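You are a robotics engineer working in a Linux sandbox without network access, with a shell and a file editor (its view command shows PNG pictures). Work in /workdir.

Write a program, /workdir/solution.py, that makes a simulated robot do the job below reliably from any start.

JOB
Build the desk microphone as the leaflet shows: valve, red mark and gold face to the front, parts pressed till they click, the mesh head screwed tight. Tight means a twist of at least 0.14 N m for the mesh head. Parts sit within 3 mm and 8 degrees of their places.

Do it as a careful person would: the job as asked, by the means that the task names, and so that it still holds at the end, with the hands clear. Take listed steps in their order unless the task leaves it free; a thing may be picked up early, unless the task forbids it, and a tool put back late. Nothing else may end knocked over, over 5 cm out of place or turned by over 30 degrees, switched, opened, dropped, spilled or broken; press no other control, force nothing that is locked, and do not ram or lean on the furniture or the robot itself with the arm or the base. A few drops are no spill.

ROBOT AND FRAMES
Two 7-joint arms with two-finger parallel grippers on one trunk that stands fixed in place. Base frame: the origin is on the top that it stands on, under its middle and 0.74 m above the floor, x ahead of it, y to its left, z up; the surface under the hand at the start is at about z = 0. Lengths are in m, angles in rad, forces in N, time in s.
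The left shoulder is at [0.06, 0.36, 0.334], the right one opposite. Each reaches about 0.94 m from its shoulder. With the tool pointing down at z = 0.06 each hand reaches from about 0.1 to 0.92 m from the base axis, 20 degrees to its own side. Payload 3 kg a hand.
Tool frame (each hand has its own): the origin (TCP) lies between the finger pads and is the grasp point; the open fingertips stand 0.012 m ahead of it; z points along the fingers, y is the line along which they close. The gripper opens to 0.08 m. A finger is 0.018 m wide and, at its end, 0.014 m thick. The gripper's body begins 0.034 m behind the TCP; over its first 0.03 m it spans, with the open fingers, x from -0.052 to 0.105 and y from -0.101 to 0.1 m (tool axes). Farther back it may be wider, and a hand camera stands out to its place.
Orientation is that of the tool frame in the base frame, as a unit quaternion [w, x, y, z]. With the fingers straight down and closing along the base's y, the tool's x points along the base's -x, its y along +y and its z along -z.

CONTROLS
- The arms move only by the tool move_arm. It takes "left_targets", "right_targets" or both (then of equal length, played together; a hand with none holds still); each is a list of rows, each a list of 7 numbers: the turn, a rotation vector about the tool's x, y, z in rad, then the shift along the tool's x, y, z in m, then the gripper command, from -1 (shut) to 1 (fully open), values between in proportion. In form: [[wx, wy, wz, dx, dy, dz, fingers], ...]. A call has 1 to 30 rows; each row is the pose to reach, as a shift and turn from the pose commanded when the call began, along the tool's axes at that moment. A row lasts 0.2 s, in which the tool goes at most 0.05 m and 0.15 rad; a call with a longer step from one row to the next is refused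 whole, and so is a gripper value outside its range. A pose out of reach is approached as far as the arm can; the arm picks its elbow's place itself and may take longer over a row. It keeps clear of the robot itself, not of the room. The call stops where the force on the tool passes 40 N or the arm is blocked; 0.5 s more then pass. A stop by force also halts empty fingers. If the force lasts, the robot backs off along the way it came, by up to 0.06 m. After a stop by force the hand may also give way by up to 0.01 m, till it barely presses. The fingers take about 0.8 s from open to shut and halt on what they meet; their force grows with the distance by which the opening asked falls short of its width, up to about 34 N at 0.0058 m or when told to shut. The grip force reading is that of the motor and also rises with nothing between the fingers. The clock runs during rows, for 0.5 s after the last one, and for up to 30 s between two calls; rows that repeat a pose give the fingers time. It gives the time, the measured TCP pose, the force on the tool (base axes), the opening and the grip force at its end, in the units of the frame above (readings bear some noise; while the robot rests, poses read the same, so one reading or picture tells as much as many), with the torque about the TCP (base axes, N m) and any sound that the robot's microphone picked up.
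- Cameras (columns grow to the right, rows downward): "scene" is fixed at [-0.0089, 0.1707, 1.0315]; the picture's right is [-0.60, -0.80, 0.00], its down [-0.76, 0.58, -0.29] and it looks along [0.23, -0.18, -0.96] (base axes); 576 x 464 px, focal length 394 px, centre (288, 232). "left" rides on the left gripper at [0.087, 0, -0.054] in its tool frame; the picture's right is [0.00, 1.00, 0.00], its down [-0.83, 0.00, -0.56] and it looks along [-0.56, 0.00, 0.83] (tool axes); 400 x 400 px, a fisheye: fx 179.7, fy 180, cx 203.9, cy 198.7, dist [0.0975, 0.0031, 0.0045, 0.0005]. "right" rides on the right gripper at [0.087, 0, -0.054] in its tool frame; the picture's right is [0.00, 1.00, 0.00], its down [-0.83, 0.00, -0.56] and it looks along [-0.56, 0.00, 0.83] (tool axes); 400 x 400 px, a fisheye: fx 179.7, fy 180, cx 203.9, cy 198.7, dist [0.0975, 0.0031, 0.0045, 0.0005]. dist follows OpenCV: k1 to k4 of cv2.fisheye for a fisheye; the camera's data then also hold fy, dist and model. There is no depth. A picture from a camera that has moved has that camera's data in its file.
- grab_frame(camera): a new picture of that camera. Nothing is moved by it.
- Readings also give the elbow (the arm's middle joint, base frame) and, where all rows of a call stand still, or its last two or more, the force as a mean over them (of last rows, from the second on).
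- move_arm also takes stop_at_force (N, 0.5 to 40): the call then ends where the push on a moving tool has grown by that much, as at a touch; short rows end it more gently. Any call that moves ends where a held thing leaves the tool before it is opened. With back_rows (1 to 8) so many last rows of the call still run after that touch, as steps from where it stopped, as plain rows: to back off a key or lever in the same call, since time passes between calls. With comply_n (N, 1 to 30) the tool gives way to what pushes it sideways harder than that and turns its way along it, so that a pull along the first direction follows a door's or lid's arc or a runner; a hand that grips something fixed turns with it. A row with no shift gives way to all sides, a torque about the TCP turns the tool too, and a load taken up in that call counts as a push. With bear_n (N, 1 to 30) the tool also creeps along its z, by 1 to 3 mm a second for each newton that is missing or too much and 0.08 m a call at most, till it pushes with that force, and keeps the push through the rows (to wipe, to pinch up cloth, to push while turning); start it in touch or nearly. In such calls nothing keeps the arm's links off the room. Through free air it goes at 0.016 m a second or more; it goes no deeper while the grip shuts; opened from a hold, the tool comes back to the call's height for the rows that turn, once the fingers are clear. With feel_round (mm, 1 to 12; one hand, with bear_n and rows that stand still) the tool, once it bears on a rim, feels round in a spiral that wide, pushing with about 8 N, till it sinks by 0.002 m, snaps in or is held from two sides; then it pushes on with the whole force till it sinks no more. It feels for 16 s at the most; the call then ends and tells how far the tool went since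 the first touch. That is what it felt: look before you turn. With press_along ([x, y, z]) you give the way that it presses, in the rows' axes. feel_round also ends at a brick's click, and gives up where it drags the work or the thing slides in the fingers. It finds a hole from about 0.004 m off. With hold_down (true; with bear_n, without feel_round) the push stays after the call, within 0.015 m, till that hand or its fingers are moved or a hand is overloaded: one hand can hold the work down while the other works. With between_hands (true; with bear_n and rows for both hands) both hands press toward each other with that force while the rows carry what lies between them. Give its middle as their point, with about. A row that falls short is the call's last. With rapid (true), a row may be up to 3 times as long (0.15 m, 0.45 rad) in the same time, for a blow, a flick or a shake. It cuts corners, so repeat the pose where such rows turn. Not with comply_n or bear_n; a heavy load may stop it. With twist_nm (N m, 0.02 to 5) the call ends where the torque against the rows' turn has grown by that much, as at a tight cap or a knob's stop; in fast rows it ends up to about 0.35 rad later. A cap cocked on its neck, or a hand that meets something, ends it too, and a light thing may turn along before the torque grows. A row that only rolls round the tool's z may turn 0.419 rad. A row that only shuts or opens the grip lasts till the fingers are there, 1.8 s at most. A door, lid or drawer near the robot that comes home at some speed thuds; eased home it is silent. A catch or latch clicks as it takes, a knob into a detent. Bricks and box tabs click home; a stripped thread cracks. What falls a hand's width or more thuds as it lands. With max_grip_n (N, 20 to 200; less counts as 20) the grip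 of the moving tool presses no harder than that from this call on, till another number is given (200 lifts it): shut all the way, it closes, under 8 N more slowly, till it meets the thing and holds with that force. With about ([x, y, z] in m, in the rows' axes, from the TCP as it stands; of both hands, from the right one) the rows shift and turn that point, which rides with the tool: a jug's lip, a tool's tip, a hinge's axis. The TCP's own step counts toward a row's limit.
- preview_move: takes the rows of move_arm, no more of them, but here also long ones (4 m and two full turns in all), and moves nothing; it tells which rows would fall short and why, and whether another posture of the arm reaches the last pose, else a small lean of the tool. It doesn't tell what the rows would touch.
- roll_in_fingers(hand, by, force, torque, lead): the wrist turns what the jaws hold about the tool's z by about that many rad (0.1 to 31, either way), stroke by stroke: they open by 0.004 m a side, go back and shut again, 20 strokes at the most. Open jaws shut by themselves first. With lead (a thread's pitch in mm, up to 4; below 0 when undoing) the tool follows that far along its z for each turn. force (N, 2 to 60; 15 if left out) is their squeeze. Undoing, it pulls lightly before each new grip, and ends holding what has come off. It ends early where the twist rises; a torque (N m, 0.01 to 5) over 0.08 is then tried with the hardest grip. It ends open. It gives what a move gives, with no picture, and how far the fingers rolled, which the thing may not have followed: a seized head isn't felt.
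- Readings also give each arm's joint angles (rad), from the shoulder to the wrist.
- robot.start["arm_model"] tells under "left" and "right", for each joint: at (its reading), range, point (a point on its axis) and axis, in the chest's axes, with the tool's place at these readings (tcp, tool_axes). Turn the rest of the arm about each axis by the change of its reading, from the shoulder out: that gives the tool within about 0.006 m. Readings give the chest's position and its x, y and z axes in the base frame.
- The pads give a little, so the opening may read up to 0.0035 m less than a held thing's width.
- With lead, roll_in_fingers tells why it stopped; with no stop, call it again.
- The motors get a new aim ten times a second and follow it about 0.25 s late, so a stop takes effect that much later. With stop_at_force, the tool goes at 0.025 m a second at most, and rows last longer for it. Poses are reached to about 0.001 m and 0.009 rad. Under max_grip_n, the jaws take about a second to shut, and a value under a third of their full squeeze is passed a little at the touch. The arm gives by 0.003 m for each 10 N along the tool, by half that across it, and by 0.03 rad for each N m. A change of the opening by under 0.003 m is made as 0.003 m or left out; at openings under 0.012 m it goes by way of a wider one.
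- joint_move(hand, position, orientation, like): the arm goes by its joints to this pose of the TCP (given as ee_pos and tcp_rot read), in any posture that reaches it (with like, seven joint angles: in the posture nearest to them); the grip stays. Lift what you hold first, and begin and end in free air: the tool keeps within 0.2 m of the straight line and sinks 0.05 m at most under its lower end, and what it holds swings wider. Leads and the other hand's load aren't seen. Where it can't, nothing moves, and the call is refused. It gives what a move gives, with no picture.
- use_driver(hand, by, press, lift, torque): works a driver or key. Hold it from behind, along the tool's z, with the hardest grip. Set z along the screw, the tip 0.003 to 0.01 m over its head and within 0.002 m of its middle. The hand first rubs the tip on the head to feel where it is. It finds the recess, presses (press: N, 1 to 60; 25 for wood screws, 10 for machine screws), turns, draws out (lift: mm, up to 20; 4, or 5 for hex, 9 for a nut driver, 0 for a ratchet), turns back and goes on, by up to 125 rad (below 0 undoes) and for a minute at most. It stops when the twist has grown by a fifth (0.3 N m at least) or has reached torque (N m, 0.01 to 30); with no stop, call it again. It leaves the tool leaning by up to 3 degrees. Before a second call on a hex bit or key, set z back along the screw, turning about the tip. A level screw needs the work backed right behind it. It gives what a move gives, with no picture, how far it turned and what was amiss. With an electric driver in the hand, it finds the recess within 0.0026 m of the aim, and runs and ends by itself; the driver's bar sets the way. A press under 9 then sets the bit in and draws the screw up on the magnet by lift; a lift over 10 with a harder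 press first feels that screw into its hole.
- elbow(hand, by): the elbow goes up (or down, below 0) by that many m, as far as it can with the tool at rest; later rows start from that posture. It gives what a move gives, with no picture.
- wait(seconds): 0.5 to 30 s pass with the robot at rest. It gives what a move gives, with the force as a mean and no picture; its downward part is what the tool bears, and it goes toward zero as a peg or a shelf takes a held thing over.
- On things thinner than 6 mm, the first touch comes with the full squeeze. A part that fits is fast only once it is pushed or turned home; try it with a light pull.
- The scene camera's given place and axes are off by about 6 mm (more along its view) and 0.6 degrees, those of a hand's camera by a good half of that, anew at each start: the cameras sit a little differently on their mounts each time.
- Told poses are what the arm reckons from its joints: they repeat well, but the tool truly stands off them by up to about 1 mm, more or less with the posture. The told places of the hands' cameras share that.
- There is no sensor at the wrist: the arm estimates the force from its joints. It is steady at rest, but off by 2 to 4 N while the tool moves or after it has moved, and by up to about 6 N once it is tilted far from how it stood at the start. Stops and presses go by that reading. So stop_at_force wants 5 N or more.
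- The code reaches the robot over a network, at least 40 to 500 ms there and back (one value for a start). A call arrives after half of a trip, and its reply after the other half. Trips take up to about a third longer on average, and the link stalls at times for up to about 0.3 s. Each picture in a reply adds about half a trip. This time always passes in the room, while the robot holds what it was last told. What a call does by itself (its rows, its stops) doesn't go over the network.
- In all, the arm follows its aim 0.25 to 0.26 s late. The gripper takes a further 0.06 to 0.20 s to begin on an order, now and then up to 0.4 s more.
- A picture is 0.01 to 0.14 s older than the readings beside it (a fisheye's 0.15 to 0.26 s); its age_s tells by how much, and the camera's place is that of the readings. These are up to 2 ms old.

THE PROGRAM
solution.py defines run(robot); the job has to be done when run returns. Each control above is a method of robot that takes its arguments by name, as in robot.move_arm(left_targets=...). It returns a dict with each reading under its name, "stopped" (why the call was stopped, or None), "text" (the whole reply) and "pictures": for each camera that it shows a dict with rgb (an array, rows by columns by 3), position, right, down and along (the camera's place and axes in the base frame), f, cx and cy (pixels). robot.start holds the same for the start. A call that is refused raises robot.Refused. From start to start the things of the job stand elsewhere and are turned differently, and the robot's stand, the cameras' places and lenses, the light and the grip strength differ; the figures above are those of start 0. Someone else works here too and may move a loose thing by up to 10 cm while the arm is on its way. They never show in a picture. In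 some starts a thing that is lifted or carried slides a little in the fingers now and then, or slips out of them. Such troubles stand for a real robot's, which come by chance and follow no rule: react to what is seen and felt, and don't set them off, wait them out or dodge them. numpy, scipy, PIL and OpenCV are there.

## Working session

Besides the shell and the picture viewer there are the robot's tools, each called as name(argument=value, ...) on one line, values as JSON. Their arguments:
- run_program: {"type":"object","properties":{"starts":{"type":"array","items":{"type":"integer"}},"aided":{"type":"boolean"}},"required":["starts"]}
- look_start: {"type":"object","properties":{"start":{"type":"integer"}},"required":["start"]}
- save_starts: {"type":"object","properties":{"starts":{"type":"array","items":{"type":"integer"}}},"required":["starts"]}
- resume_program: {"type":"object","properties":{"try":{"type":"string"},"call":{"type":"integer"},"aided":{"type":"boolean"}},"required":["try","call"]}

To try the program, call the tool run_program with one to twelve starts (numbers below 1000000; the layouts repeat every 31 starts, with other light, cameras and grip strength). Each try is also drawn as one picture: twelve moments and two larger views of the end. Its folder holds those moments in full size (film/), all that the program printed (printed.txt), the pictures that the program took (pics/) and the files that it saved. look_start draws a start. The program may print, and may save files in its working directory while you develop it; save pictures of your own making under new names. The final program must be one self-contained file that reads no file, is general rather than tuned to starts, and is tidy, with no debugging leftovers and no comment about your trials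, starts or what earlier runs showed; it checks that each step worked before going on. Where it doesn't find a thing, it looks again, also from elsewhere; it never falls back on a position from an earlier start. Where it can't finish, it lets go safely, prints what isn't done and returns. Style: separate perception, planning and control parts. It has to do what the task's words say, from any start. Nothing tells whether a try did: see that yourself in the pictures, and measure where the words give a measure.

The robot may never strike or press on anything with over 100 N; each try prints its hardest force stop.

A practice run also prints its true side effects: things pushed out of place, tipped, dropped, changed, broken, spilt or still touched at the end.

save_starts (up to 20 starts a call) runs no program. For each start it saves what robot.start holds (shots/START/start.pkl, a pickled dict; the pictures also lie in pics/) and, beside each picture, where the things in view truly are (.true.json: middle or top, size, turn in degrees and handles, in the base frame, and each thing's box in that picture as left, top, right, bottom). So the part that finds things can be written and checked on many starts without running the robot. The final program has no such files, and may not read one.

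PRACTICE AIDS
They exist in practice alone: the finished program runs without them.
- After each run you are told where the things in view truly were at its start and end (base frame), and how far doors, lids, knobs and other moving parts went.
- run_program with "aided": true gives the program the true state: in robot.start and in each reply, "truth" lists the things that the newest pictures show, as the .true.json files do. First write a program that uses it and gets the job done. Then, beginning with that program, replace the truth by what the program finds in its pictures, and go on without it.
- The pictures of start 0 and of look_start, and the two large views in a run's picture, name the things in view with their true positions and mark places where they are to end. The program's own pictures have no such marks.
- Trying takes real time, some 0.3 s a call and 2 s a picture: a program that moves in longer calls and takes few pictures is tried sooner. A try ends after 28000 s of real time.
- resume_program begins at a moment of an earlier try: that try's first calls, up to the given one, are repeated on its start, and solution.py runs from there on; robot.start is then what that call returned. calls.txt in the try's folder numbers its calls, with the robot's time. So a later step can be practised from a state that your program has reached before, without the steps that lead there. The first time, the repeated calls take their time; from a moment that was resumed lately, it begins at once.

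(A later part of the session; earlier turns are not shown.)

```bash
cd /workdir; cut -c1-170 runs/016_start33/log.txt | grep -v -E "check foot|locate|move_arm stop: (it|the) .*grown" ; tail -22 runs/016_start40/log.txt | cut -c1-200
```

```text
  6    0 landmarks [228.  -59.7   0. ] [  0.   0. -22.] 0.78 [ 310.  -302.8    0. ] [ 0.  0. -0.] 0.76 0.43 [495. -20.   0.] [  0.   0. -12.]
 23    0 calibrated left [0.4 2.5 3.4] [-0.2  0.3 -0.1] foot [232.2 -61.8   0. ] [  0.    0.  -21.8] 0.98 5
 41    0 calibrated right [0.2 1.2 1.5] [-0.5 -0.4 -0.1] foot [232.  -62.7   0. ] [  0.    0.  -22.2] 0.95 5
 41    0 rack [ 316.1 -305.     0. ] [ 0.   0.  -0.3] 0.69
 41    0 ----- damper ring
 41    0 plan damper ring right cost 3.63 pitch -20 [1.2 0.4 0.  2.1 0.2 0.9 0.3] [0.9 0.1 0.  2.7 0.2 0.7 0.2] slack 5 1
 45    0    check damper ring [225.3 118.1   0. ] [0. 0. 0.] 0.92 73
 49    0    check damper ring [225.2 118.3   0. ] [0. 0. 0.] 0.95 126
 49    0 at grip [ 0.3 -0.2 -0. ] [-0.1 -0.1  0.1]
 50   81 gripped gap 46.9 34.20 [0.3 0.7 2.2] [-5.9 -0.  15.4] [-61.5 149.  -10.8]
 55    0    load [-0.1  0.2 -0.7] [ 0.1 -0.1 -0. ] 0.87 102
 58    0    load [ 0.1  0.4 -0.6] [ 0.2 -0.2 -0. ] 0.88 102
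 59   91 before [-0.1 -0.2 -0. ] [ 0.1 -0.2 -0.2]
 61   95    ~ move_arm stop: stopped in row 8 (right hand): the force on the tool changed by as much as was asked; the 
 61   95 touch -0.0 [-1.   1.7  0. ] [ 0.061 -0.297]
 62   97 bear 11 -0.1 [0.2 1.5 8.4] [ 0.061 -0.197]
 63   98 bear 15 -0.1 [-0.9 -0.3 14.9] [ 0.061 -0.197]
 67    0 after [ 0.1 -0.4  0.8] [ 0.  -0.  15.1] 0.90 77
 67    0 ----- transformer can
 67    0 plan transformer can right cost 2.07 pitch -10 [1.  0.4 0.1 2.2 0.  0.7 0.3] [ 0.8  0.2  0.1  2.6 -0.   0.6  0.1] slack 4 11
 71    0    check transformer can [291.7 107.9   0. ] [0. 0. 0.] 0.73 55
 75    0    check transformer can [292.  108.2   0. ] [0. 0. 0.] 0.83 90
 75    0 at grip [ 0.1 -0.1  0.1] [-0.1  0.1  0. ]
 76  116 gripped gap 29.0 35.20 [ 0.3 -0.7  2.3] [-4.6 -0.  24.9] [-65.2 157.5  -5.6]
 81    0    load [-0.3 -0.   0.5] [-0.1  0.1  0. ] 0.85 56
 84    0    load [-0.5 -0.3  0.5] [-0.  0.  0.] 0.87 58
 85  126 before [-0.3 -0.4  0.6] [-0.2 -0.   0. ]
 86  128    ~ move_arm stop: stopped in row 8 (right hand): the force on the tool changed by as much as was asked; the 
 86  128 touch 1.6 [0.4 1.9 1.6] [0.93  0.457]
 87  130 bear 11 1.5 [-0.3  1.7  9.4] [0.73  0.857]
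 88  131 bear 15 1.4 [-1.4  0.4 14.6] [0.93  0.857]
 89  133    ~ move_arm heard: snap
 89  133 bear 18 0.4 [-0.3 -1.5 15.8] [0.63  0.157]
 93    0 after [0.2 0.  1.1] [ 0.  0. 30.] 0.90 70
 93    0 ----- frame
 93    0 plan frame left cost 1.64 pitch 0 [ 1.3  0.4  0.   2.  -0.   0.6  1.1] [ 1.1  0.1  0.1  2.5 -0.   0.5  0.8] slack 4 25
100    0    check frame [ 178.3 -218.7    0. ] [ 0.   0.  -8.1] 0.85 166
104    0    check frame [ 178.1 -219.1    0. ] [ 0.   0.  -6.2] 0.91 164
104    0 at grip [  0.1  -3.3 -48.1] [-0.  -0.2  6.3]
106  154 gripped gap 0.0 26.30 [-0.5 -0.7  0.4] [  6.8  -0.7 115.4] [ -10.  -179.5   -0. ]
108  157 TROUBLE the fingers missed the frame
108  157 plan frame left cost 1.65 pitch 0 [ 1.3  0.4  0.   2.1 -0.   0.6  1.3] [ 1.1  0.1  0.1  2.5 -0.   0.5  0.8] slack 4 25
112    0    check frame [ 177.9 -219.3    0. ] [ 0.   0.  -5.8] 0.89 167
116    0    check frame [ 178. -219.    0.] [ 0.   0.  -5.4] 0.80 204
116    0 at grip [-0.3 -0.3 -0.2] [-0.1 -0.2  0.4]
117  166 gripped gap 44.6 35.20 [ 0.5 -0.9  0.8] [ 6.6 -0.2 68.2] [  -0.6 -179.8   -0.2]
122    0    load [ 0.6  1.3 -0.4] [-0.2 -0.2  0. ] 0.79 190
125    0    load [ 0.5  1.3 -0.5] [-0.1 -0.3  0. ] 0.82 189
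126  176 before [ 0.1  0.1 -0.1] [-0.   0.   0.1]
127  179    ~ move_arm stop: stopped in row 12 (left hand): the force on the tool changed by as much as was asked; the 
127  179 touch 1.2 [ 0.4 -1.9 -0.6] [-0.438 -0.698]
128  180 bear 11 1.0 [-1.2 -0.9  9.1] [-0.038 -1.098]
129  182 bear 15 0.9 [-1.8  1.1 13.7] [ 0.262 -1.598]
130  184 bear 18 0.9 [-1.  -0.1 15.5] [ 0.162 -1.498]
131  185    ~ move_arm heard: snap
131  185 bear 21 -0.1 [-3.9  2.6 20.9] [-0.138 -1.498]
135    0 after [ 0.2  0.1 -0.4] [-0.  0. -0.] 0.78 169
135    0 ----- green board
135    0 plan green board left cost 18.09 pitch -40 [ 1.2  1.   0.   1.1 -0.2  1.7 -0.3] [ 1.2  0.3  0.2  2.1 -0.4  1.4 -0.4] slack -1 4
139    0    racked [ 316.7 -210.1    8. ] [ 0.   0.2 -0.3] 0.50 45
143    0    racked [ 316.7 -209.8    8. ] [ 0.   0.1 -0.3] 0.46 61
143    0 at grip [ 0.3 -0.2 -0.4] [-0.  -0.2 -0.3]
144  202 gripped gap 1.0 34.80 [-0.7  0.   0.9] [-34.2  -0.2  41.2] [104.  104.6  37.9]
149    0    load [ 0.1  0.4 -0. ] [-0.1  0.   0. ] 0.78 53
152    0    load [ 0.3  0.1 -0.1] [-0.  0.  0.] 0.86 51
153  211 before [-0.1  0.  -0.1] [ 0.1 -0.1  0. ]
154  213    ~ move_arm stop: stopped in row 3 (left hand): the force on the tool changed by as much as was asked; the c
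154  213 touch 58.8 [-0.9 -0.9  1.1] [ 0.189 -0.115]
155  222    ~ move_arm the left tool went since the first touch: [-0.0006, -0.0013, -0.0588] stop: stopped in row 1 (left hand): it sank and bears again, or is held from 
155  222 felt -0.2 [0.4 1.6 1.6] [-0.311 -1.815]
156  223    ~ move_arm stop: stopped in row 3 (left hand): the force on the tool changed by as much as was asked; the c
156  223 touch -0.2 [0.5 1.2 1.9] [-0.411 -1.915]
157  225 bear 11 -0.4 [-0.4  1.9  9.7] [-0.311 -2.115]
158  226 bear 15 -0.4 [-1.   3.8 15.6] [-0.311 -2.215]
162    0 after [ 0.3 -0.  -0. ] [-0.  -0.  -0.2] 0.45 12
162    0 ----- glass valve
162    0 plan glass valve left cost 3.51 pitch 0 [ 1.2  0.7  0.   1.7 -0.   0.8  0.7] [ 1.3  0.1 -0.1  2.6  0.   0.5  0.8] slack 4 1
166    0    racked [ 315.4 -273.7   15. ] [-0.  -0.  -0.3] 0.72 50
170    0    racked [ 314.8 -273.5   15. ] [-0.  -0.  -0.3] 0.70 67
170    0 at grip [-0.9 -0.1  0.1] [0.1 0.2 0.1]
171  243 gripped gap 18.2 34.80 [0.1 0.6 0.9] [ 0.8  0.  35.9] [ 46.7 173.6  -0. ]
177    0    load [ 0.6  0.4 -0. ] [-0. -0.  0.] 0.78 40
180    0    load [ 0.3  0.6 -0.2] [-0.  0. -0.] 0.72 41
181  254 before [-0.2 -0.4  0.5] [-0.3 -0.2  0.2]
182  256    ~ move_arm stop: stopped in row 6 (left hand): the force on the tool changed by as much as was asked; the c
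182  256 touch 5.3 [0.4 0.1 1. ] [-0.484 -0.33 ]
183  263    ~ move_arm the left tool went since the first touch: [-0.0001, -0.0014, -0.0003] stop: stopped in row 1 (left hand): it sank and bears again, or is held from 
183  263 felt 1.6 [-0.1  0.9  2.7] [-0.384 -2.33 ]
184  265    ~ move_arm stop: stopped in row 3 (left hand): the force on the tool changed by as much as was asked; the c
184  265 touch 1.7 [0.1 0.5 0.7] [-0.384 -2.33 ]
185  266 bear 11 1.4 [ 0.1  1.8 10.2] [-0.384 -2.33 ]
186  268 bear 15 1.2 [-0.3  3.  14.4] [-0.284 -2.33 ]
187  270    ~ move_arm heard: snap
187  270 bear 18 0.3 [-0.6  1.4 16. ] [-0.484 -1.43 ]
191    0 after [-0.5  0.2 -1.6] [-0.   0.  30.2] 0.81 43
191    0 ----- body sleeve
191    0 plan body sleeve right cost 2.78 pitch -10 [ 1.2  0.9 -0.1  1.3  0.1  1.2  0.1] [ 1.  -0.3  0.   2.7  0.   0.9  0.1] slack 4 9
198    0    check body sleeve [341.6 292.8   0. ] [0. 0. 0.] 0.88 152
202    0    check body sleeve [341.4 293.    0. ] [0. 0. 0.] 0.74 203
202    0 at grip [ 0.3  0.1 -0.6] [-0.  -0.1 -0.2]
203  296 gripped gap 52.8 35.10 [0.6 1.2 1. ] [-10.5  -0.1  59.1] [-85.9 148.1  -7.4]
208    0    load [-0.2 -0.3  1.3] [-0.   0.1  0. ] 0.72 193
211    0    load [-0.1 -0.2  1.6] [-0.1  0.   0. ] 0.78 193
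212  307 before [-0.2  0.1  0.2] [0.2 0.  0. ]
214  314    ~ move_arm stop: stopped in row 8 (right hand): the force on the tool changed by as much as was asked; the 
214  314 touch -1.1 [-0.6  0.3  2.8] [0.018 0.16 ]
215  316 bear 11 -1.2 [-2.5 -1.9 11.4] [0.218 0.16 ]
216  318 bear 15 -1.2 [-3.2 -1.  16.9] [0.318 0.16 ]
220    0 after [ 0.3 -0.3 -0.1] [ 0.  -0.  15.1] 0.74 105
220    0 ----- head plate
220    0 plan head plate left cost 3.74 pitch 10 [ 1.1  0.8  0.2  1.6 -0.4  0.7  1. ] [-0.3 -0.2  1.6  2.6  0.4  0.4  0.3] slack 5 5
227    0    check head plate [ 252.7 -339.5    0. ] [  0.    0.  -17.7] 0.81 103
231    0    check head plate [ 252.7 -339.5    0. ] [  0.    0.  -20.5] 0.65 147
231    0 at grip [-0.3 -0.4 -0.5] [-0.4  0.1 -2.8]
232  340 gripped gap 52.5 35.60 [-0.2  0.4  0.3] [ 3.8  0.  20.6] [ -18.  -169.2    1.7]
238    0    load [0.2 1.4 0.3] [ 0.2  0.9 -0. ] 0.58 129
241    0    load [0.5 1.1 0.2] [ 0.1  0.4 -0. ] 0.55 129
242  352 before [ 0.3 -0.   0.2] [-0.1 -0.  -0.1]
243  355    ~ move_arm stop: stopped in row 8 (left hand): the force on the tool changed by as much as was asked; the c
243  355 touch 1.1 [-0.6 -1.5  1.5] [-0.426 -0.868]
244  356 bear 11 1.0 [-2.  -1.4  7.9] [-0.226 -0.868]
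245  358 bear 15 0.9 [-0.4 -0.9 11.3] [-0.326 -1.168]
246  360 bear 18 0.8 [-1.4 -1.3 17.6] [-0.326 -1.068]
247  361    ~ move_arm heard: snap
247  361 bear 21 -0.1 [-3.3 -0.1 21.8] [-0.626 -0.768]
251    0 after [-0.   0.1 -0.1] [-0.   0.  -0.4] 0.80 101
251    0 ----- gold capsule
251    0 plan gold capsule left cost 2.90 pitch 20 [ 1.   0.8  0.2  1.7 -0.   0.4 -0.4] [ 0.1 -0.2  1.   2.6  0.9  0.6 -1.5] slack 4 17
256    0    racked [ 315.6 -329.6   12. ] [-0.  -0.  -0.3] 0.62 50
260    0    racked [ 315.8 -329.    12. ] [-0.  -0.1 -0.3] 0.77 60
260    0 at grip [-0.9  0.1  0.2] [-0.  -0.1 -0.3]
261  378 gripped gap 11.6 34.50 [-0.4 -0.3  1. ] [14.8  0.1 37.7] [-116.  -116.6   20.7]
266    0    load [ 0.3  0.2 -0.4] [-0.  0. -0.] 0.65 46
269    0    load [0.2 0.7 0.4] [-0.2  0.  -0. ] 0.60 52
270  388 before [-0.5  0.4 -0.2] [ 0.1  0.2 -0. ]
271  390    ~ move_arm stop: stopped in row 9 (left hand): the force on the tool changed by as much as was asked; the c
271  390 touch 1.5 [ 0.  -0.6  0.5] [ 0.751 -0.332]
272  392 bear 11 1.3 [-2.2  1.7 10. ] [ 0.751 -0.432]
273  394 bear 15 1.2 [-1.8 -0.1 15.3] [ 0.751 -0.332]
274  395 bear 18 1.2 [-1.6  0.1 16. ] [ 0.751 -0.332]
275  397    ~ move_arm heard: snap
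275  397 bear 21 0.1 [-0.8  2.3 21.6] [0.151 0.168]
279    0 after [ 0.3 -0.2 -0.1] [ 0.   0.  -1.1] 0.80 66
279    0 ----- mesh head
279    0 plan mesh head right cost 1.73 pitch -10 [1.4 0.3 0.  2.4 0.  0.7 0.1] [ 1.  -0.4  0.   2.7  0.   1.1  0.1] slack 5 21
286    0    check mesh head [143.5 102.    0. ] [0. 0. 0.] 0.69 95
290    0    check mesh head [143.8 101.9   0. ] [0. 0. 0.] 0.73 138
290    0 at grip [-0.1  0.1  0.3] [-0.  -0.   0.1]
291  420 gripped gap 52.5 35.00 [-0.6  0.6  1.9] [-7.9  0.  45.4] [-104.5  136.4   -9.1]
296    0    load [-0.  -0.2  0. ] [-0.2  0.  -0. ] 0.77 132
299    0    load [0.  0.1 0.2] [-0.2  0.   0. ] 0.75 132
300  429 before [0.1 0.2 0.4] [-0.1  0.1  0.1]
302  435    ~ move_arm heard: pop stop: stopped in row 7 (right hand): the force on the tool changed by as much as was asked; the 
302  435 touch 0.2 [-0.4 -0.1  3. ] [0.096 0.399]
303  437 bear 11 0.2 [-0.8  0.6  7.8] [0.096 0.299]
304  438 bear 15 0.2 [-2.2 -1.7 13.4] [0.196 0.399]
305  440 bear 18 0.2 [-0.3 -3.3 17.8] [-0.004  0.599]
306  442 bear 21 0.2 [ 0.1 -1.8 19.6] [-0.004  0.499]
307  443 bear 24 0.1 [-0.1 -3.7 25. ] [-0.004  0.599]
308  445 bear 27 0.1 [-0.3 -1.6 26.7] [0.096 0.499]
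308  445 GAVE UP the mesh head does not click
308  445 real 453 s, cpu 23 s
137    0    racked [ 315.  -208.4    8. ] [ 0.   0.8 -0.3] 0.53 50
137    0 at grip [-1.3 -1.2 -0.6] [-0.1 -0.1  0.1]
139  186 gripped gap 1.1 37.90 [1.1 2.4 0.1] [-8.7 -0.1 50.6] [122.3 122.1  10.7]
144    0    load [-0.6 -0.1 -0. ] [-0. -0.  0.] 0.82 28
144    0    check foot [246.1 -82.2   0. ] [ 0.   0.  -1.7] 0.91 102
147    0    load [-0.7 -0.2 -0. ] [ 0. -0.  0.] 0.78 28
147    0    check foot [246.  -82.1   0. ] [ 0.   0.  -1.7] 0.94 104
148  194 before [-0.4  0.4 -0.6] [-0.   0.   0.1]
149  196    ~ move_arm stop: stopped in row 3 (left hand): the force on the tool changed by as much as was asked; the c
149  196 touch 59.0 [3.4 0.7 0.1] [0.404 0.251]
150  213    ~ move_arm the left tool went since the first touch: [-0.0026, -0.0043, -0.001]
150  213 felt 57.8 [3.5 3.8 7.6] [-1.896 -4.249]
151  214    ~ move_arm stop: stopped in row 4 (left hand): the force on the tool changed by as much as was asked; the c
151  214 touch 58.2 [2.  0.7 0.5] [-2.996 -4.349]
152  220    ~ move_arm the left tool went since the first touch: [-0.0032, 0.0007, -0.016] stop: stopped in row 1 (left hand): it sank and bears again, or is held from two sides; the comm
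152  220 felt 42.1 [ 1.5 -0.7  0.8] [-5.896 -4.149]
153  221    ~ move_arm stop: stopped in row 3 (left hand): the force on the tool changed by as much as was asked; the c
153  221 touch 42.1 [1.  0.9 1.4] [-5.896 -4.049]
154  231    ~ move_arm the left tool went since the first touch: [-0.0052, 0.0039, -0.036] stop: stopped in row 1 (left hand): it sank and bears again, or is held from two sides; the comm
154  231 felt 5.9 [2.6 2.  0.4] [-11.096  -0.149]
154  231 GAVE UP the green board does not go in
154  231 real 244 s, cpu 15 s
```

```bash
cd /workdir && ls && wc -l src/* dev/*.py && cat src/0_head.py src/1_geometry.py src/2_kit.py
```

```text
dev
pics
runs
shots
solution.py
src
start0
    26 src/0_head.py
   215 src/1_geometry.py
   116 src/2_kit.py
   254 src/3_perception.py
   364 src/4_planning.py
   122 src/5_control.py
   396 src/6_job.py
    26 dev/body.py
    10 dev/build.py
    72 dev/cam.py
    10 dev/d1.py
    34 dev/d2.py
    20 dev/d3.py
    33 dev/d4.py
    15 dev/d5.py
    22 dev/d6.py
     8 dev/d7.py
    48 dev/d8.py
    25 dev/d9.py
   114 dev/exp.py
    93 dev/fit0.py
    34 dev/geo.py
    36 dev/hooks.py
    31 dev/kin.py
  1541 dev/lib.py
    34 dev/look.py
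    87 dev/plan0.py
    39 dev/rig.py
    18 dev/s1.py
     6 dev/s2.py
    10 dev/sheet.py
     9 dev/t1.py
    22 dev/t2.py
    10 dev/t3.py
    13 dev/t4.py
     6 dev/t5.py
     7 dev/t6.py
     7 dev/t7.py
    23 dev/t8.py
     9 dev/t9.py
  3965 total
"""Builds the desk microphone of the leaflet with a two-armed robot.

The file has six parts:
  geometry    poses and simple solids
  the kit     shape, grip and seat of every part, in the leaflet's order
  perception  finds the parts in pictures and fits their shapes to the edges seen
  planning    arm postures, clearances, grips and routes
  control     the robot's calls, as moves of one hand
  the job     fetch, align, press and check, part by part

Lengths are in metres, except in the tables of solids, which are in millimetres.
A thing's own frame has its origin in the middle of its underside, x to its back and z up.
"""
import copy
import itertools
import math
from dataclasses import dataclass, field
from functools import cached_property

import cv2
import numpy as np
from scipy.spatial.transform import Rotation

MM = 1e-3
UP = np.array([0.0, 0.0, 1.0])
HANDS = ("left", "right")
# ======================================================================================
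# Geometry
# ======================================================================================

def pose(position=(0, 0, 0), turn=(0, 0, 0)):
    """A 4 x 4 pose from a position and a rotation vector."""
    matrix = np.eye(4)
    matrix[:3, :3] = Rotation.from_rotvec(turn).as_matrix()
    matrix[:3, 3] = position
    return matrix


def standing(x, y, yaw=0.0, z=0.0):
    return pose((x, y, z), (0, 0, yaw))


def raised(matrix, height):
    return pose(UP * height) @ matrix


def nudged(matrix, change):
    """The pose shifted by change[:3] and turned about its origin by change[3:], in outer axes."""
    result = pose(turn=change[3:]) @ matrix
    result[:3, 3] = matrix[:3, 3] + change[:3]
    return result


def inverse(matrix):
    return np.linalg.inv(matrix)


def carried(matrix, points):
    return points @ matrix[:3, :3].T + matrix[:3, 3]


def turn_of(matrix):
    return Rotation.from_matrix(matrix[:3, :3]).as_rotvec()


def yaw_of(matrix):
    return math.atan2(matrix[1, 0], matrix[0, 0])


def lean_of(matrix):
    return math.acos(np.clip(matrix[2, 2], -1, 1))


def upright(matrix, height=0.0):
    """The pose stood straight, turned about the point at that height on its z axis."""
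    x, y, _ = carried(matrix, UP * height)
    return standing(x, y, yaw_of(matrix), matrix[2, 3])


def wrapped(angle):
    return (angle + math.pi) % (2 * math.pi) - math.pi


def length(vectors):
    return np.linalg.norm(vectors, axis=-1)


def unit(vectors):
    return vectors / (length(vectors)[..., None] + 1e-12)


def excess_distance(excess):
    """Signed distance from a solid, given how far points lie beyond each pair of its faces."""
    return length(np.maximum(excess, 0)) + np.minimum(excess.max(-1), 0)


def slab_span(start, step, half):
    """The stretch of the lines start + t * step that lies within +-half."""
    step = np.where(np.abs(step) < 1e-12, 1e-12, step)
    ends = (-half - start) / step, (half - start) / step
    return np.minimum(*ends), np.maximum(*ends)


def circle_span(start, step, radius):
    """The stretch of the plane lines start + t * step that lies within a circle."""
    a = (step ** 2).sum(-1) + 1e-18
    middle = -(start * step).sum(-1) / a
    square = middle ** 2 - ((start ** 2).sum(-1) - radius ** 2) / a
    half = np.sqrt(np.maximum(square, 0))
    return middle - half, middle + half


class Solid:
    def moved(self, change):
        solid = copy.copy(self)
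        solid.pose = change @ self.pose
        return solid


class Round(Solid):
    """A cylinder or tube from z0 to z1 along the z of its frame, its top rim rounded by bevel.

    show names the edges that pictures show well: t top rim, b bottom rim, s sides, h upper rim
    of the hole. With o, only those stretches of the rims count that lie on the outline.
    """

    def __init__(self, x, y, z0, z1, radius, hole=0, bevel=0, show="", frame=np.eye(4)):
        self.pose = frame @ pose((x * MM, y * MM, (z0 + z1) / 2 * MM))
        self.half, self.radius, self.hole = (z1 - z0) / 2 * MM, radius * MM, hole * MM
        self.bevel, self.show = bevel * MM, show
        self.extent = np.array([self.radius, self.radius, self.half])

    def distance(self, points):
        points = (points - self.pose[:3, 3]) @ self.pose[:3, :3]
        reach = np.hypot(points[..., 0], points[..., 1]) - self.radius
        return excess_distance(np.stack([reach, np.abs(points[..., 2]) - self.half], -1))

    def hides(self, points, eye, grow):
        start = (points - self.pose[:3, 3]) @ self.pose[:3, :3]
        step = (eye - points) @ self.pose[:3, :3]
        grow -= 0.3 * self.bevel
        near, far = circle_span(start[:, :2], step[:, :2], self.radius + grow)
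        low, high = slab_span(start[:, 2], step[:, 2], max(self.half + grow, 0))
        near, far = np.maximum(np.maximum(near, low), 0), np.minimum(np.minimum(far, high), 1)
        if not self.hole:
            return near < far
        hole_near, hole_far = circle_span(start[:, :2], step[:, :2], self.hole - grow)
        return (near < far) & ((near < hole_near) | (far > hole_far))

    def edges(self, eye, spacing):
        """Points on the edges as seen from eye, and the edges' directions there."""
        eye = (eye - self.pose[:3, 3]) @ self.pose[:3, :3]
        points, directions = [np.zeros((0, 3))], [np.zeros((0, 3))]
        rims = {"t": (1, self.radius, self.bevel), "b": (-1, self.radius, 0), "h": (1, self.hole, 0)}
        for end, radius, bevel in (rims[name] for name in self.show if name in rims):
            angle = np.linspace(0, 2 * math.pi, max(12, int(2 * math.pi * radius / spacing)), endpoint=False)
            radial = np.stack([np.cos(angle), np.sin(angle), 0 * angle], 1)
            core, along = radial * (radius - bevel) + UP * end * (self.half - bevel), np.cross(UP, radial)
            outward = unit(np.cross(along, eye - core))
            outward *= np.sign((outward * (radial + UP * end)).sum(1))[:, None]
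            kept = ((outward * radial).sum(1) > 0) & (outward[:, 2] * end > 0) | ("o" not in self.show)
            points.append((core + outward * bevel)[kept])
            directions.append(along[kept])
        if "s" in self.show and length(eye[:2]) > 1.2 * self.radius:
            heights = (spread(self.half - self.bevel / 2, spacing) - self.bevel / 2)[:, None] * UP
            for side in (1, -1):
                angle = math.atan2(eye[1], eye[0]) + side * math.acos(self.radius / length(eye[:2]))
                points.append(heights + self.radius * np.array([math.cos(angle), math.sin(angle), 0]))
                directions.append(np.tile(UP, (len(heights), 1)))
        return carried(self.pose, np.vstack(points)), np.vstack(directions) @ self.pose[:3, :3].T


class Block(Solid):
    """A box of given depth (x) and width (y) from z0 to z1, its edges rounded by bevel.

    show names the edges that pictures show well: t top, b bottom, s upright ones.
    With o, only those of them count that lie on the box's outline.
    """

    def __init__(self, x, y, z0, z1, depth, width, bevel=0, show="", frame=np.eye(4)):
        self.pose = frame @ pose((x * MM, y * MM, (z0 + z1) / 2 * MM))
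        self.half, self.bevel, self.show = np.array([depth, width, z1 - z0]) / 2 * MM, bevel * MM, show
        self.extent = self.half

    def distance(self, points):
        return excess_distance(np.abs((points - self.pose[:3, 3]) @ self.pose[:3, :3]) - self.half)

    def hides(self, points, eye, grow):
        start = (points - self.pose[:3, 3]) @ self.pose[:3, :3]
        half = np.maximum(self.half + grow - 0.3 * self.bevel, 0)
        near, far = slab_span(start, (eye - points) @ self.pose[:3, :3], half)
        return np.maximum(near.max(1), 0) < np.minimum(far.min(1), 1)

    def edges(self, eye, spacing):
        """Points on the edges as seen from eye, and the edges' directions there."""
        eye = (eye - self.pose[:3, 3]) @ self.pose[:3, :3]
        core = self.half - self.bevel
        points, directions = [np.zeros((0, 3))], [np.zeros((0, 3))]
        for along, (a, b) in enumerate(((1, 2), (0, 2), (0, 1))):
            for side_a, side_b in ((1, 1), (1, -1), (-1, 1), (-1, -1)):
                faces_seen = int(side_a * eye[a] > self.half[a]) + int(side_b * eye[b] > self.half[b])
                name = "s" if along == 2 else "t" if side_b > 0 else "b"
                if name not in self.show or faces_seen == 0 or ("o" in self.show and faces_seen == 2):
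                    continue
                direction = np.eye(3)[along]
                line = spread(core[along], spacing)[:, None] * direction
                line[:, a], line[:, b] = side_a * core[a], side_b * core[b]
                outward = unit(np.cross(direction, eye - line))
                outward *= np.sign(outward[:, a] * side_a + outward[:, b] * side_b)[:, None]
                points.append(line + outward * self.bevel)
                directions.append(np.tile(direction, (len(line), 1)))
        return carried(self.pose, np.vstack(points)), np.vstack(directions) @ self.pose[:3, :3].T


def spread(half, spacing):
    """Evenly spaced places within +-half that keep away from both ends."""
    count = max(1, round(2 * half / spacing))
    return np.linspace(-half, half, count + 2)[1:-1]


@dataclass
class Body:
    """Solids that move together."""
    solids: list
    pose: np.ndarray = field(default_factory=lambda: np.eye(4))

    def distance(self, points):
        points = carried(inverse(self.pose), points)
        return np.min([solid.distance(points) for solid in self.solids], 0)

    def bounds(self):
        """The lowest and the highest corner of a box around the body, in the outer axes."""
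        poses = [self.pose @ solid.pose for solid in self.solids]
        middles = np.array([place[:3, 3] for place in poses])
        halves = np.array([np.abs(place[:3, :3]) @ solid.extent for place, solid in zip(poses, self.solids)])
        return (middles - halves).min(0), (middles + halves).max(0)

    def hides(self, points, eye, grow):
        into = inverse(self.pose)
        points, eye = carried(into, points), carried(into, eye)
        return np.any([solid.hides(points, eye, grow) for solid in self.solids], 0)
# ======================================================================================
# The kit
# ======================================================================================

FACING = pose(turn=(0, math.pi / 2, 0))  # for solids whose axis runs from front to back
ANY_SIDE = tuple(range(0, 360, 15))


@dataclass(frozen=True, eq=False)
class Thing:
    name: str
    solids: list                 # the first one gives its plan
    colour: tuple = ()           # light, warmth and greenness against the bench, each with its spread
    levels: tuple = (0,)         # heights at which that colour fills its plan (mm)
    keyed: bool = False          # whether its turn about z matters
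    yaws: tuple = (0,)           # the turns in which its plan is looked for (degrees)

    def at(self, place):
        return Body(self.solids, place)


@dataclass(frozen=True, eq=False)
class Part(Thing):
    seat: tuple = (0, 0, 0)      # its place when home, in the foot's frame (mm)
    entry: float = 0             # how far above the seat it meets what takes it (mm)
    grip: tuple = (0, 0, 0)      # where the fingers hold it (mm)
    width: float = 0             # its width there (mm)
    headings: tuple = ANY_SIDE   # from where the hand may take it (degrees)
    clicks: bool = True          # whether a latch takes it when it is home
    slot: tuple = ()             # its place in the rack's frame (mm), if it stands there


BENCH_COLOUR = ((0.03, 0.2), (-0.01, 0.06), (0, 0.012))

FOOT = Thing("foot", [
    Block(0, 0, 0, 28, 124.5, 151.7, bevel=4, show="to"), Round(38, 54, 27, 28.2, 16, show="t"),
    Round(38, 54, 28, 35, 6, show="sb"), Round(12, 0, 28, 38, 10.4, show="ts"), Block(12, 0, 38, 50, 10, 10),
    Block(-47, 0, 28, 44, 16, 16, show="t"), Round(-40, 54, 28, 44, 2.5), Round(-40, -54, 28, 44, 2.5)],
    colour=((-0.38, 0.3), (-0.57, 0.08), (-0.01, 0.015)), levels=(28,), keyed=True, yaws=tuple(range(-90, 90, 6)))
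LEAFLET = Thing("leaflet", [
    Block(-82, 0, -1, 0, 29, 420), Block(70, 0, 0, 265, 50, 420),
    Block(1, 0, 0, 300, 2, 420, show="tbso", frame=pose((-96.5 * MM, 0, 0), (0, math.radians(28), 0)))],
    colour=((0.25, 0.25), (-0.32, 0.06), (-0.02, 0.015)), keyed=True, yaws=tuple(range(-45, 46, 3)))
RACK = Thing("rack", [Block(0, 0, 0, 20, 48, 260, bevel=1, show="to")], keyed=True)

RING = Part(
    "damper ring", [Round(0, 0, 0, 9.7, 25.1, hole=11.6, show="tbsh")],
    colour=((-0.1, 0.35), (0.74, 0.25), (0.02, 0.04)), levels=(9,),
    seat=(12, 0, 28), entry=22, grip=(0, 0, 14), width=50, clicks=False)
CAN = Part(
    "transformer can", [Round(0, 0, 0, 31, 15), Round(0, 0, 31, 32, 14.1, show="t"), Round(0, 0, 12, 24, 15.15, show="tbs")],
    colour=((-0.1, 0.55), (-0.36, 0.12), (-0.025, 0.03)), levels=(31,),
    seat=(38, 54, 28.5), entry=8, grip=(0, 0, 24), width=30)
FRAME = Part(
    "frame", [Round(0, 0, 0, 18.5, 26.9, show="tbso"), Round(0, 0, 18, 22.7, 24.3, show="to"),
              Round(-12, 0, 22, 29.4, 9.9, hole=4.8, show="th"),
              Block(6, 19.5, 24, 82, 8, 5.5, show="so"), Block(6, -19.5, 24, 82, 8, 5.5, show="so")],
    colour=((-0.1, 0.45), (-0.25, 0.1), (0.005, 0.02)), levels=(22,), keyed=True,
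    seat=(12, 0, 38), entry=12, grip=(6, 0, 68), width=45, headings=(0, 180))
BOARD = Part(
    "green board", [Block(0, 0, 0, 56.3, 1.6, 39.7, show="tso"), Block(3.5, 0, 15, 35, 5.5, 27)],
    colour=((-0.85, 0.35), (-0.2, 0.3), (0.5, 0.17)), levels=(40,), keyed=True,
    seat=(18, 0, 61), entry=60, grip=(0, 0, 50), width=1.6, headings=(90, 270), clicks=False, slot=(0, 95, 8))
VALVE = Part(
    "glass valve", [Round(0, 0, 14, 44, 9.5, bevel=8, show="tso"), Round(0, 0, 7.7, 14.4, 9.5, show="tbs"),
                    Round(0, 0, 0, 8, 4.5)],
    colour=((-0.25, 0.35), (-0.23, 0.12), (-0.02, 0.015)), levels=(30,),
    seat=(0, 0, 61), entry=7, grip=(0, 0, 36), width=19, slot=(0, 30, 15))
SLEEVE = Part(
    "body sleeve", [Round(0, 0, 0, 69.9, 27.15, hole=25.05, show="tbsh")],
    colour=((-0.2, 0.3), (-0.08, 0.07), (0.025, 0.015)), levels=(5, 65),
    seat=(12, 0, 56), entry=64, grip=(0, 0, 58), width=54, clicks=False)
PLATE = Part(
    "head plate", [Round(0, 0, 6.4, 16.5, 26.7, show="tbso"), Round(0, 0, 0, 6, 24.5), Round(0, 0, 15, 21.2, 23.5, show="t"),
                   Block(0, 0, 20, 21.3, 4, 9, show="t"), Block(-17.5, 0, 20, 21.3, 9, 6.5, show="t")],
    colour=((-0.85, 0.35), (-0.41, 0.09), (-0.05, 0.025)), levels=(17,), keyed=True,
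    seat=(12, 0, 120), entry=6, grip=(0, 0, 19), width=54)
CAPSULE = Part(
    "gold capsule", [Round(-33.6, 0, -6.1, 5.9, 15.9, show="tbs", frame=FACING),
                     Round(-33.6, 0, -6.15, -6.1, 12.1, show="b", frame=FACING),
                     Block(0, 0, 8, 18, 9.4, 15.4, show="so"), Block(0, 0, 0, 8, 3.6, 8.6)],
    colour=((-0.2, 0.45), (0.4, 0.3), (0.14, 0.08)), levels=(34,), keyed=True,
    seat=(12, 0, 133), entry=8, grip=(0, 0, 38), width=12, headings=(90, 270), slot=(0, -25, 12))
HEAD = Part(
    "mesh head", [Round(0, 0, 9, 62.5, 26.2, bevel=11, show="tso"), Round(0, 0, 0, 8.6, 27.1, show="tbs")],
    colour=((-0.3, 0.45), (-0.3, 0.15), (-0.035, 0.015)), levels=(15, 52),
    seat=(12, 0, 139.5), entry=44, grip=(0, 0, 45), width=54, clicks=False)
KNOBS = [Part(
    f"{label} knob", [Round(0, 0, 0, 16.6, 11.1, bevel=1.3, show="tbso"), Round(0, 0, 16, 17, 7.8, show="t")],
    colour=((0.15, 0.35), (0, 0.25), (0.07, 0.06)), levels=(16,),
    seat=(-40, side, 30), entry=14, grip=(0, 0, 16), width=22) for label, side in (("gain", 54), ("phones", -54))]
SCREEN = Part(
    "pop screen", [Round(-137.8, 0, -2.8, 2.8, 34.7, show="tbso", frame=FACING), Block(0, 0, 76.5, 103, 10.5, 12.5, show="sbo"),
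                   Block(0, 0, 15, 17.5, 12, 12.5, show="t"), Block(0, 0, 0, 76, 3.6, 3.8, show="so")],
    colour=((-1.25, 0.35), (-0.33, 0.12), (-0.04, 0.025)), levels=(138,), keyed=True,
    seat=(-47, 0, 29), entry=15, grip=(0, 0, 160), width=5.5, headings=(90, 270), slot=(0, -100, 5))

STEPS = [RING, CAN, FRAME, BOARD, VALVE, SLEEVE, PLATE, CAPSULE, HEAD, *KNOBS, SCREEN]
RED_MARK = np.array([-17.5, 0, 21]) * MM  # on the plate

# The walls and the other jobs on the bench, in the frame of the rack, which is screwed down.
ROOM = [Block(85, -455, 0, 1500, 1500, 200), Block(515, 305, 0, 1500, 200, 2000), Round(-60, 748, 0, 70, 68),
        Block(-15, 955, 0, 200, 400, 200), Block(285, 925, 0, 270, 300, 300)]

MAST = Body([Round(0, 0, 0, 85, 45), Round(-15, 0, 0, 1100, 22, frame=pose(turn=(0, -0.1, 0)))])
MAST_BRACKET = Body([Block(-15, 0, 87, 105, 170, 54)])
ARM_BASES = Body([solid for side in (360, -360)
                  for solid in (Round(60, side, 0, 333, 70), Block(15, side, 0, 60, 190, 180))])
CAMERA = pose((0.087, 0, -0.054)) @ pose(turn=(0, -math.radians(34), 0)) @ pose(turn=(0, 0, math.pi / 2))


def gripper_solids(gap):
    side = gap / 2 / MM
    return [Block(0, 0, -100, -34, 44, 204)] + [
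        Block(0, sign * (side + out), z0, z1, depth, width) for sign in (1, -1)
        for out, z0, z1, depth, width in ((7, -8, 12, 18, 14), (15, -34, -6, 21, 24))]
```

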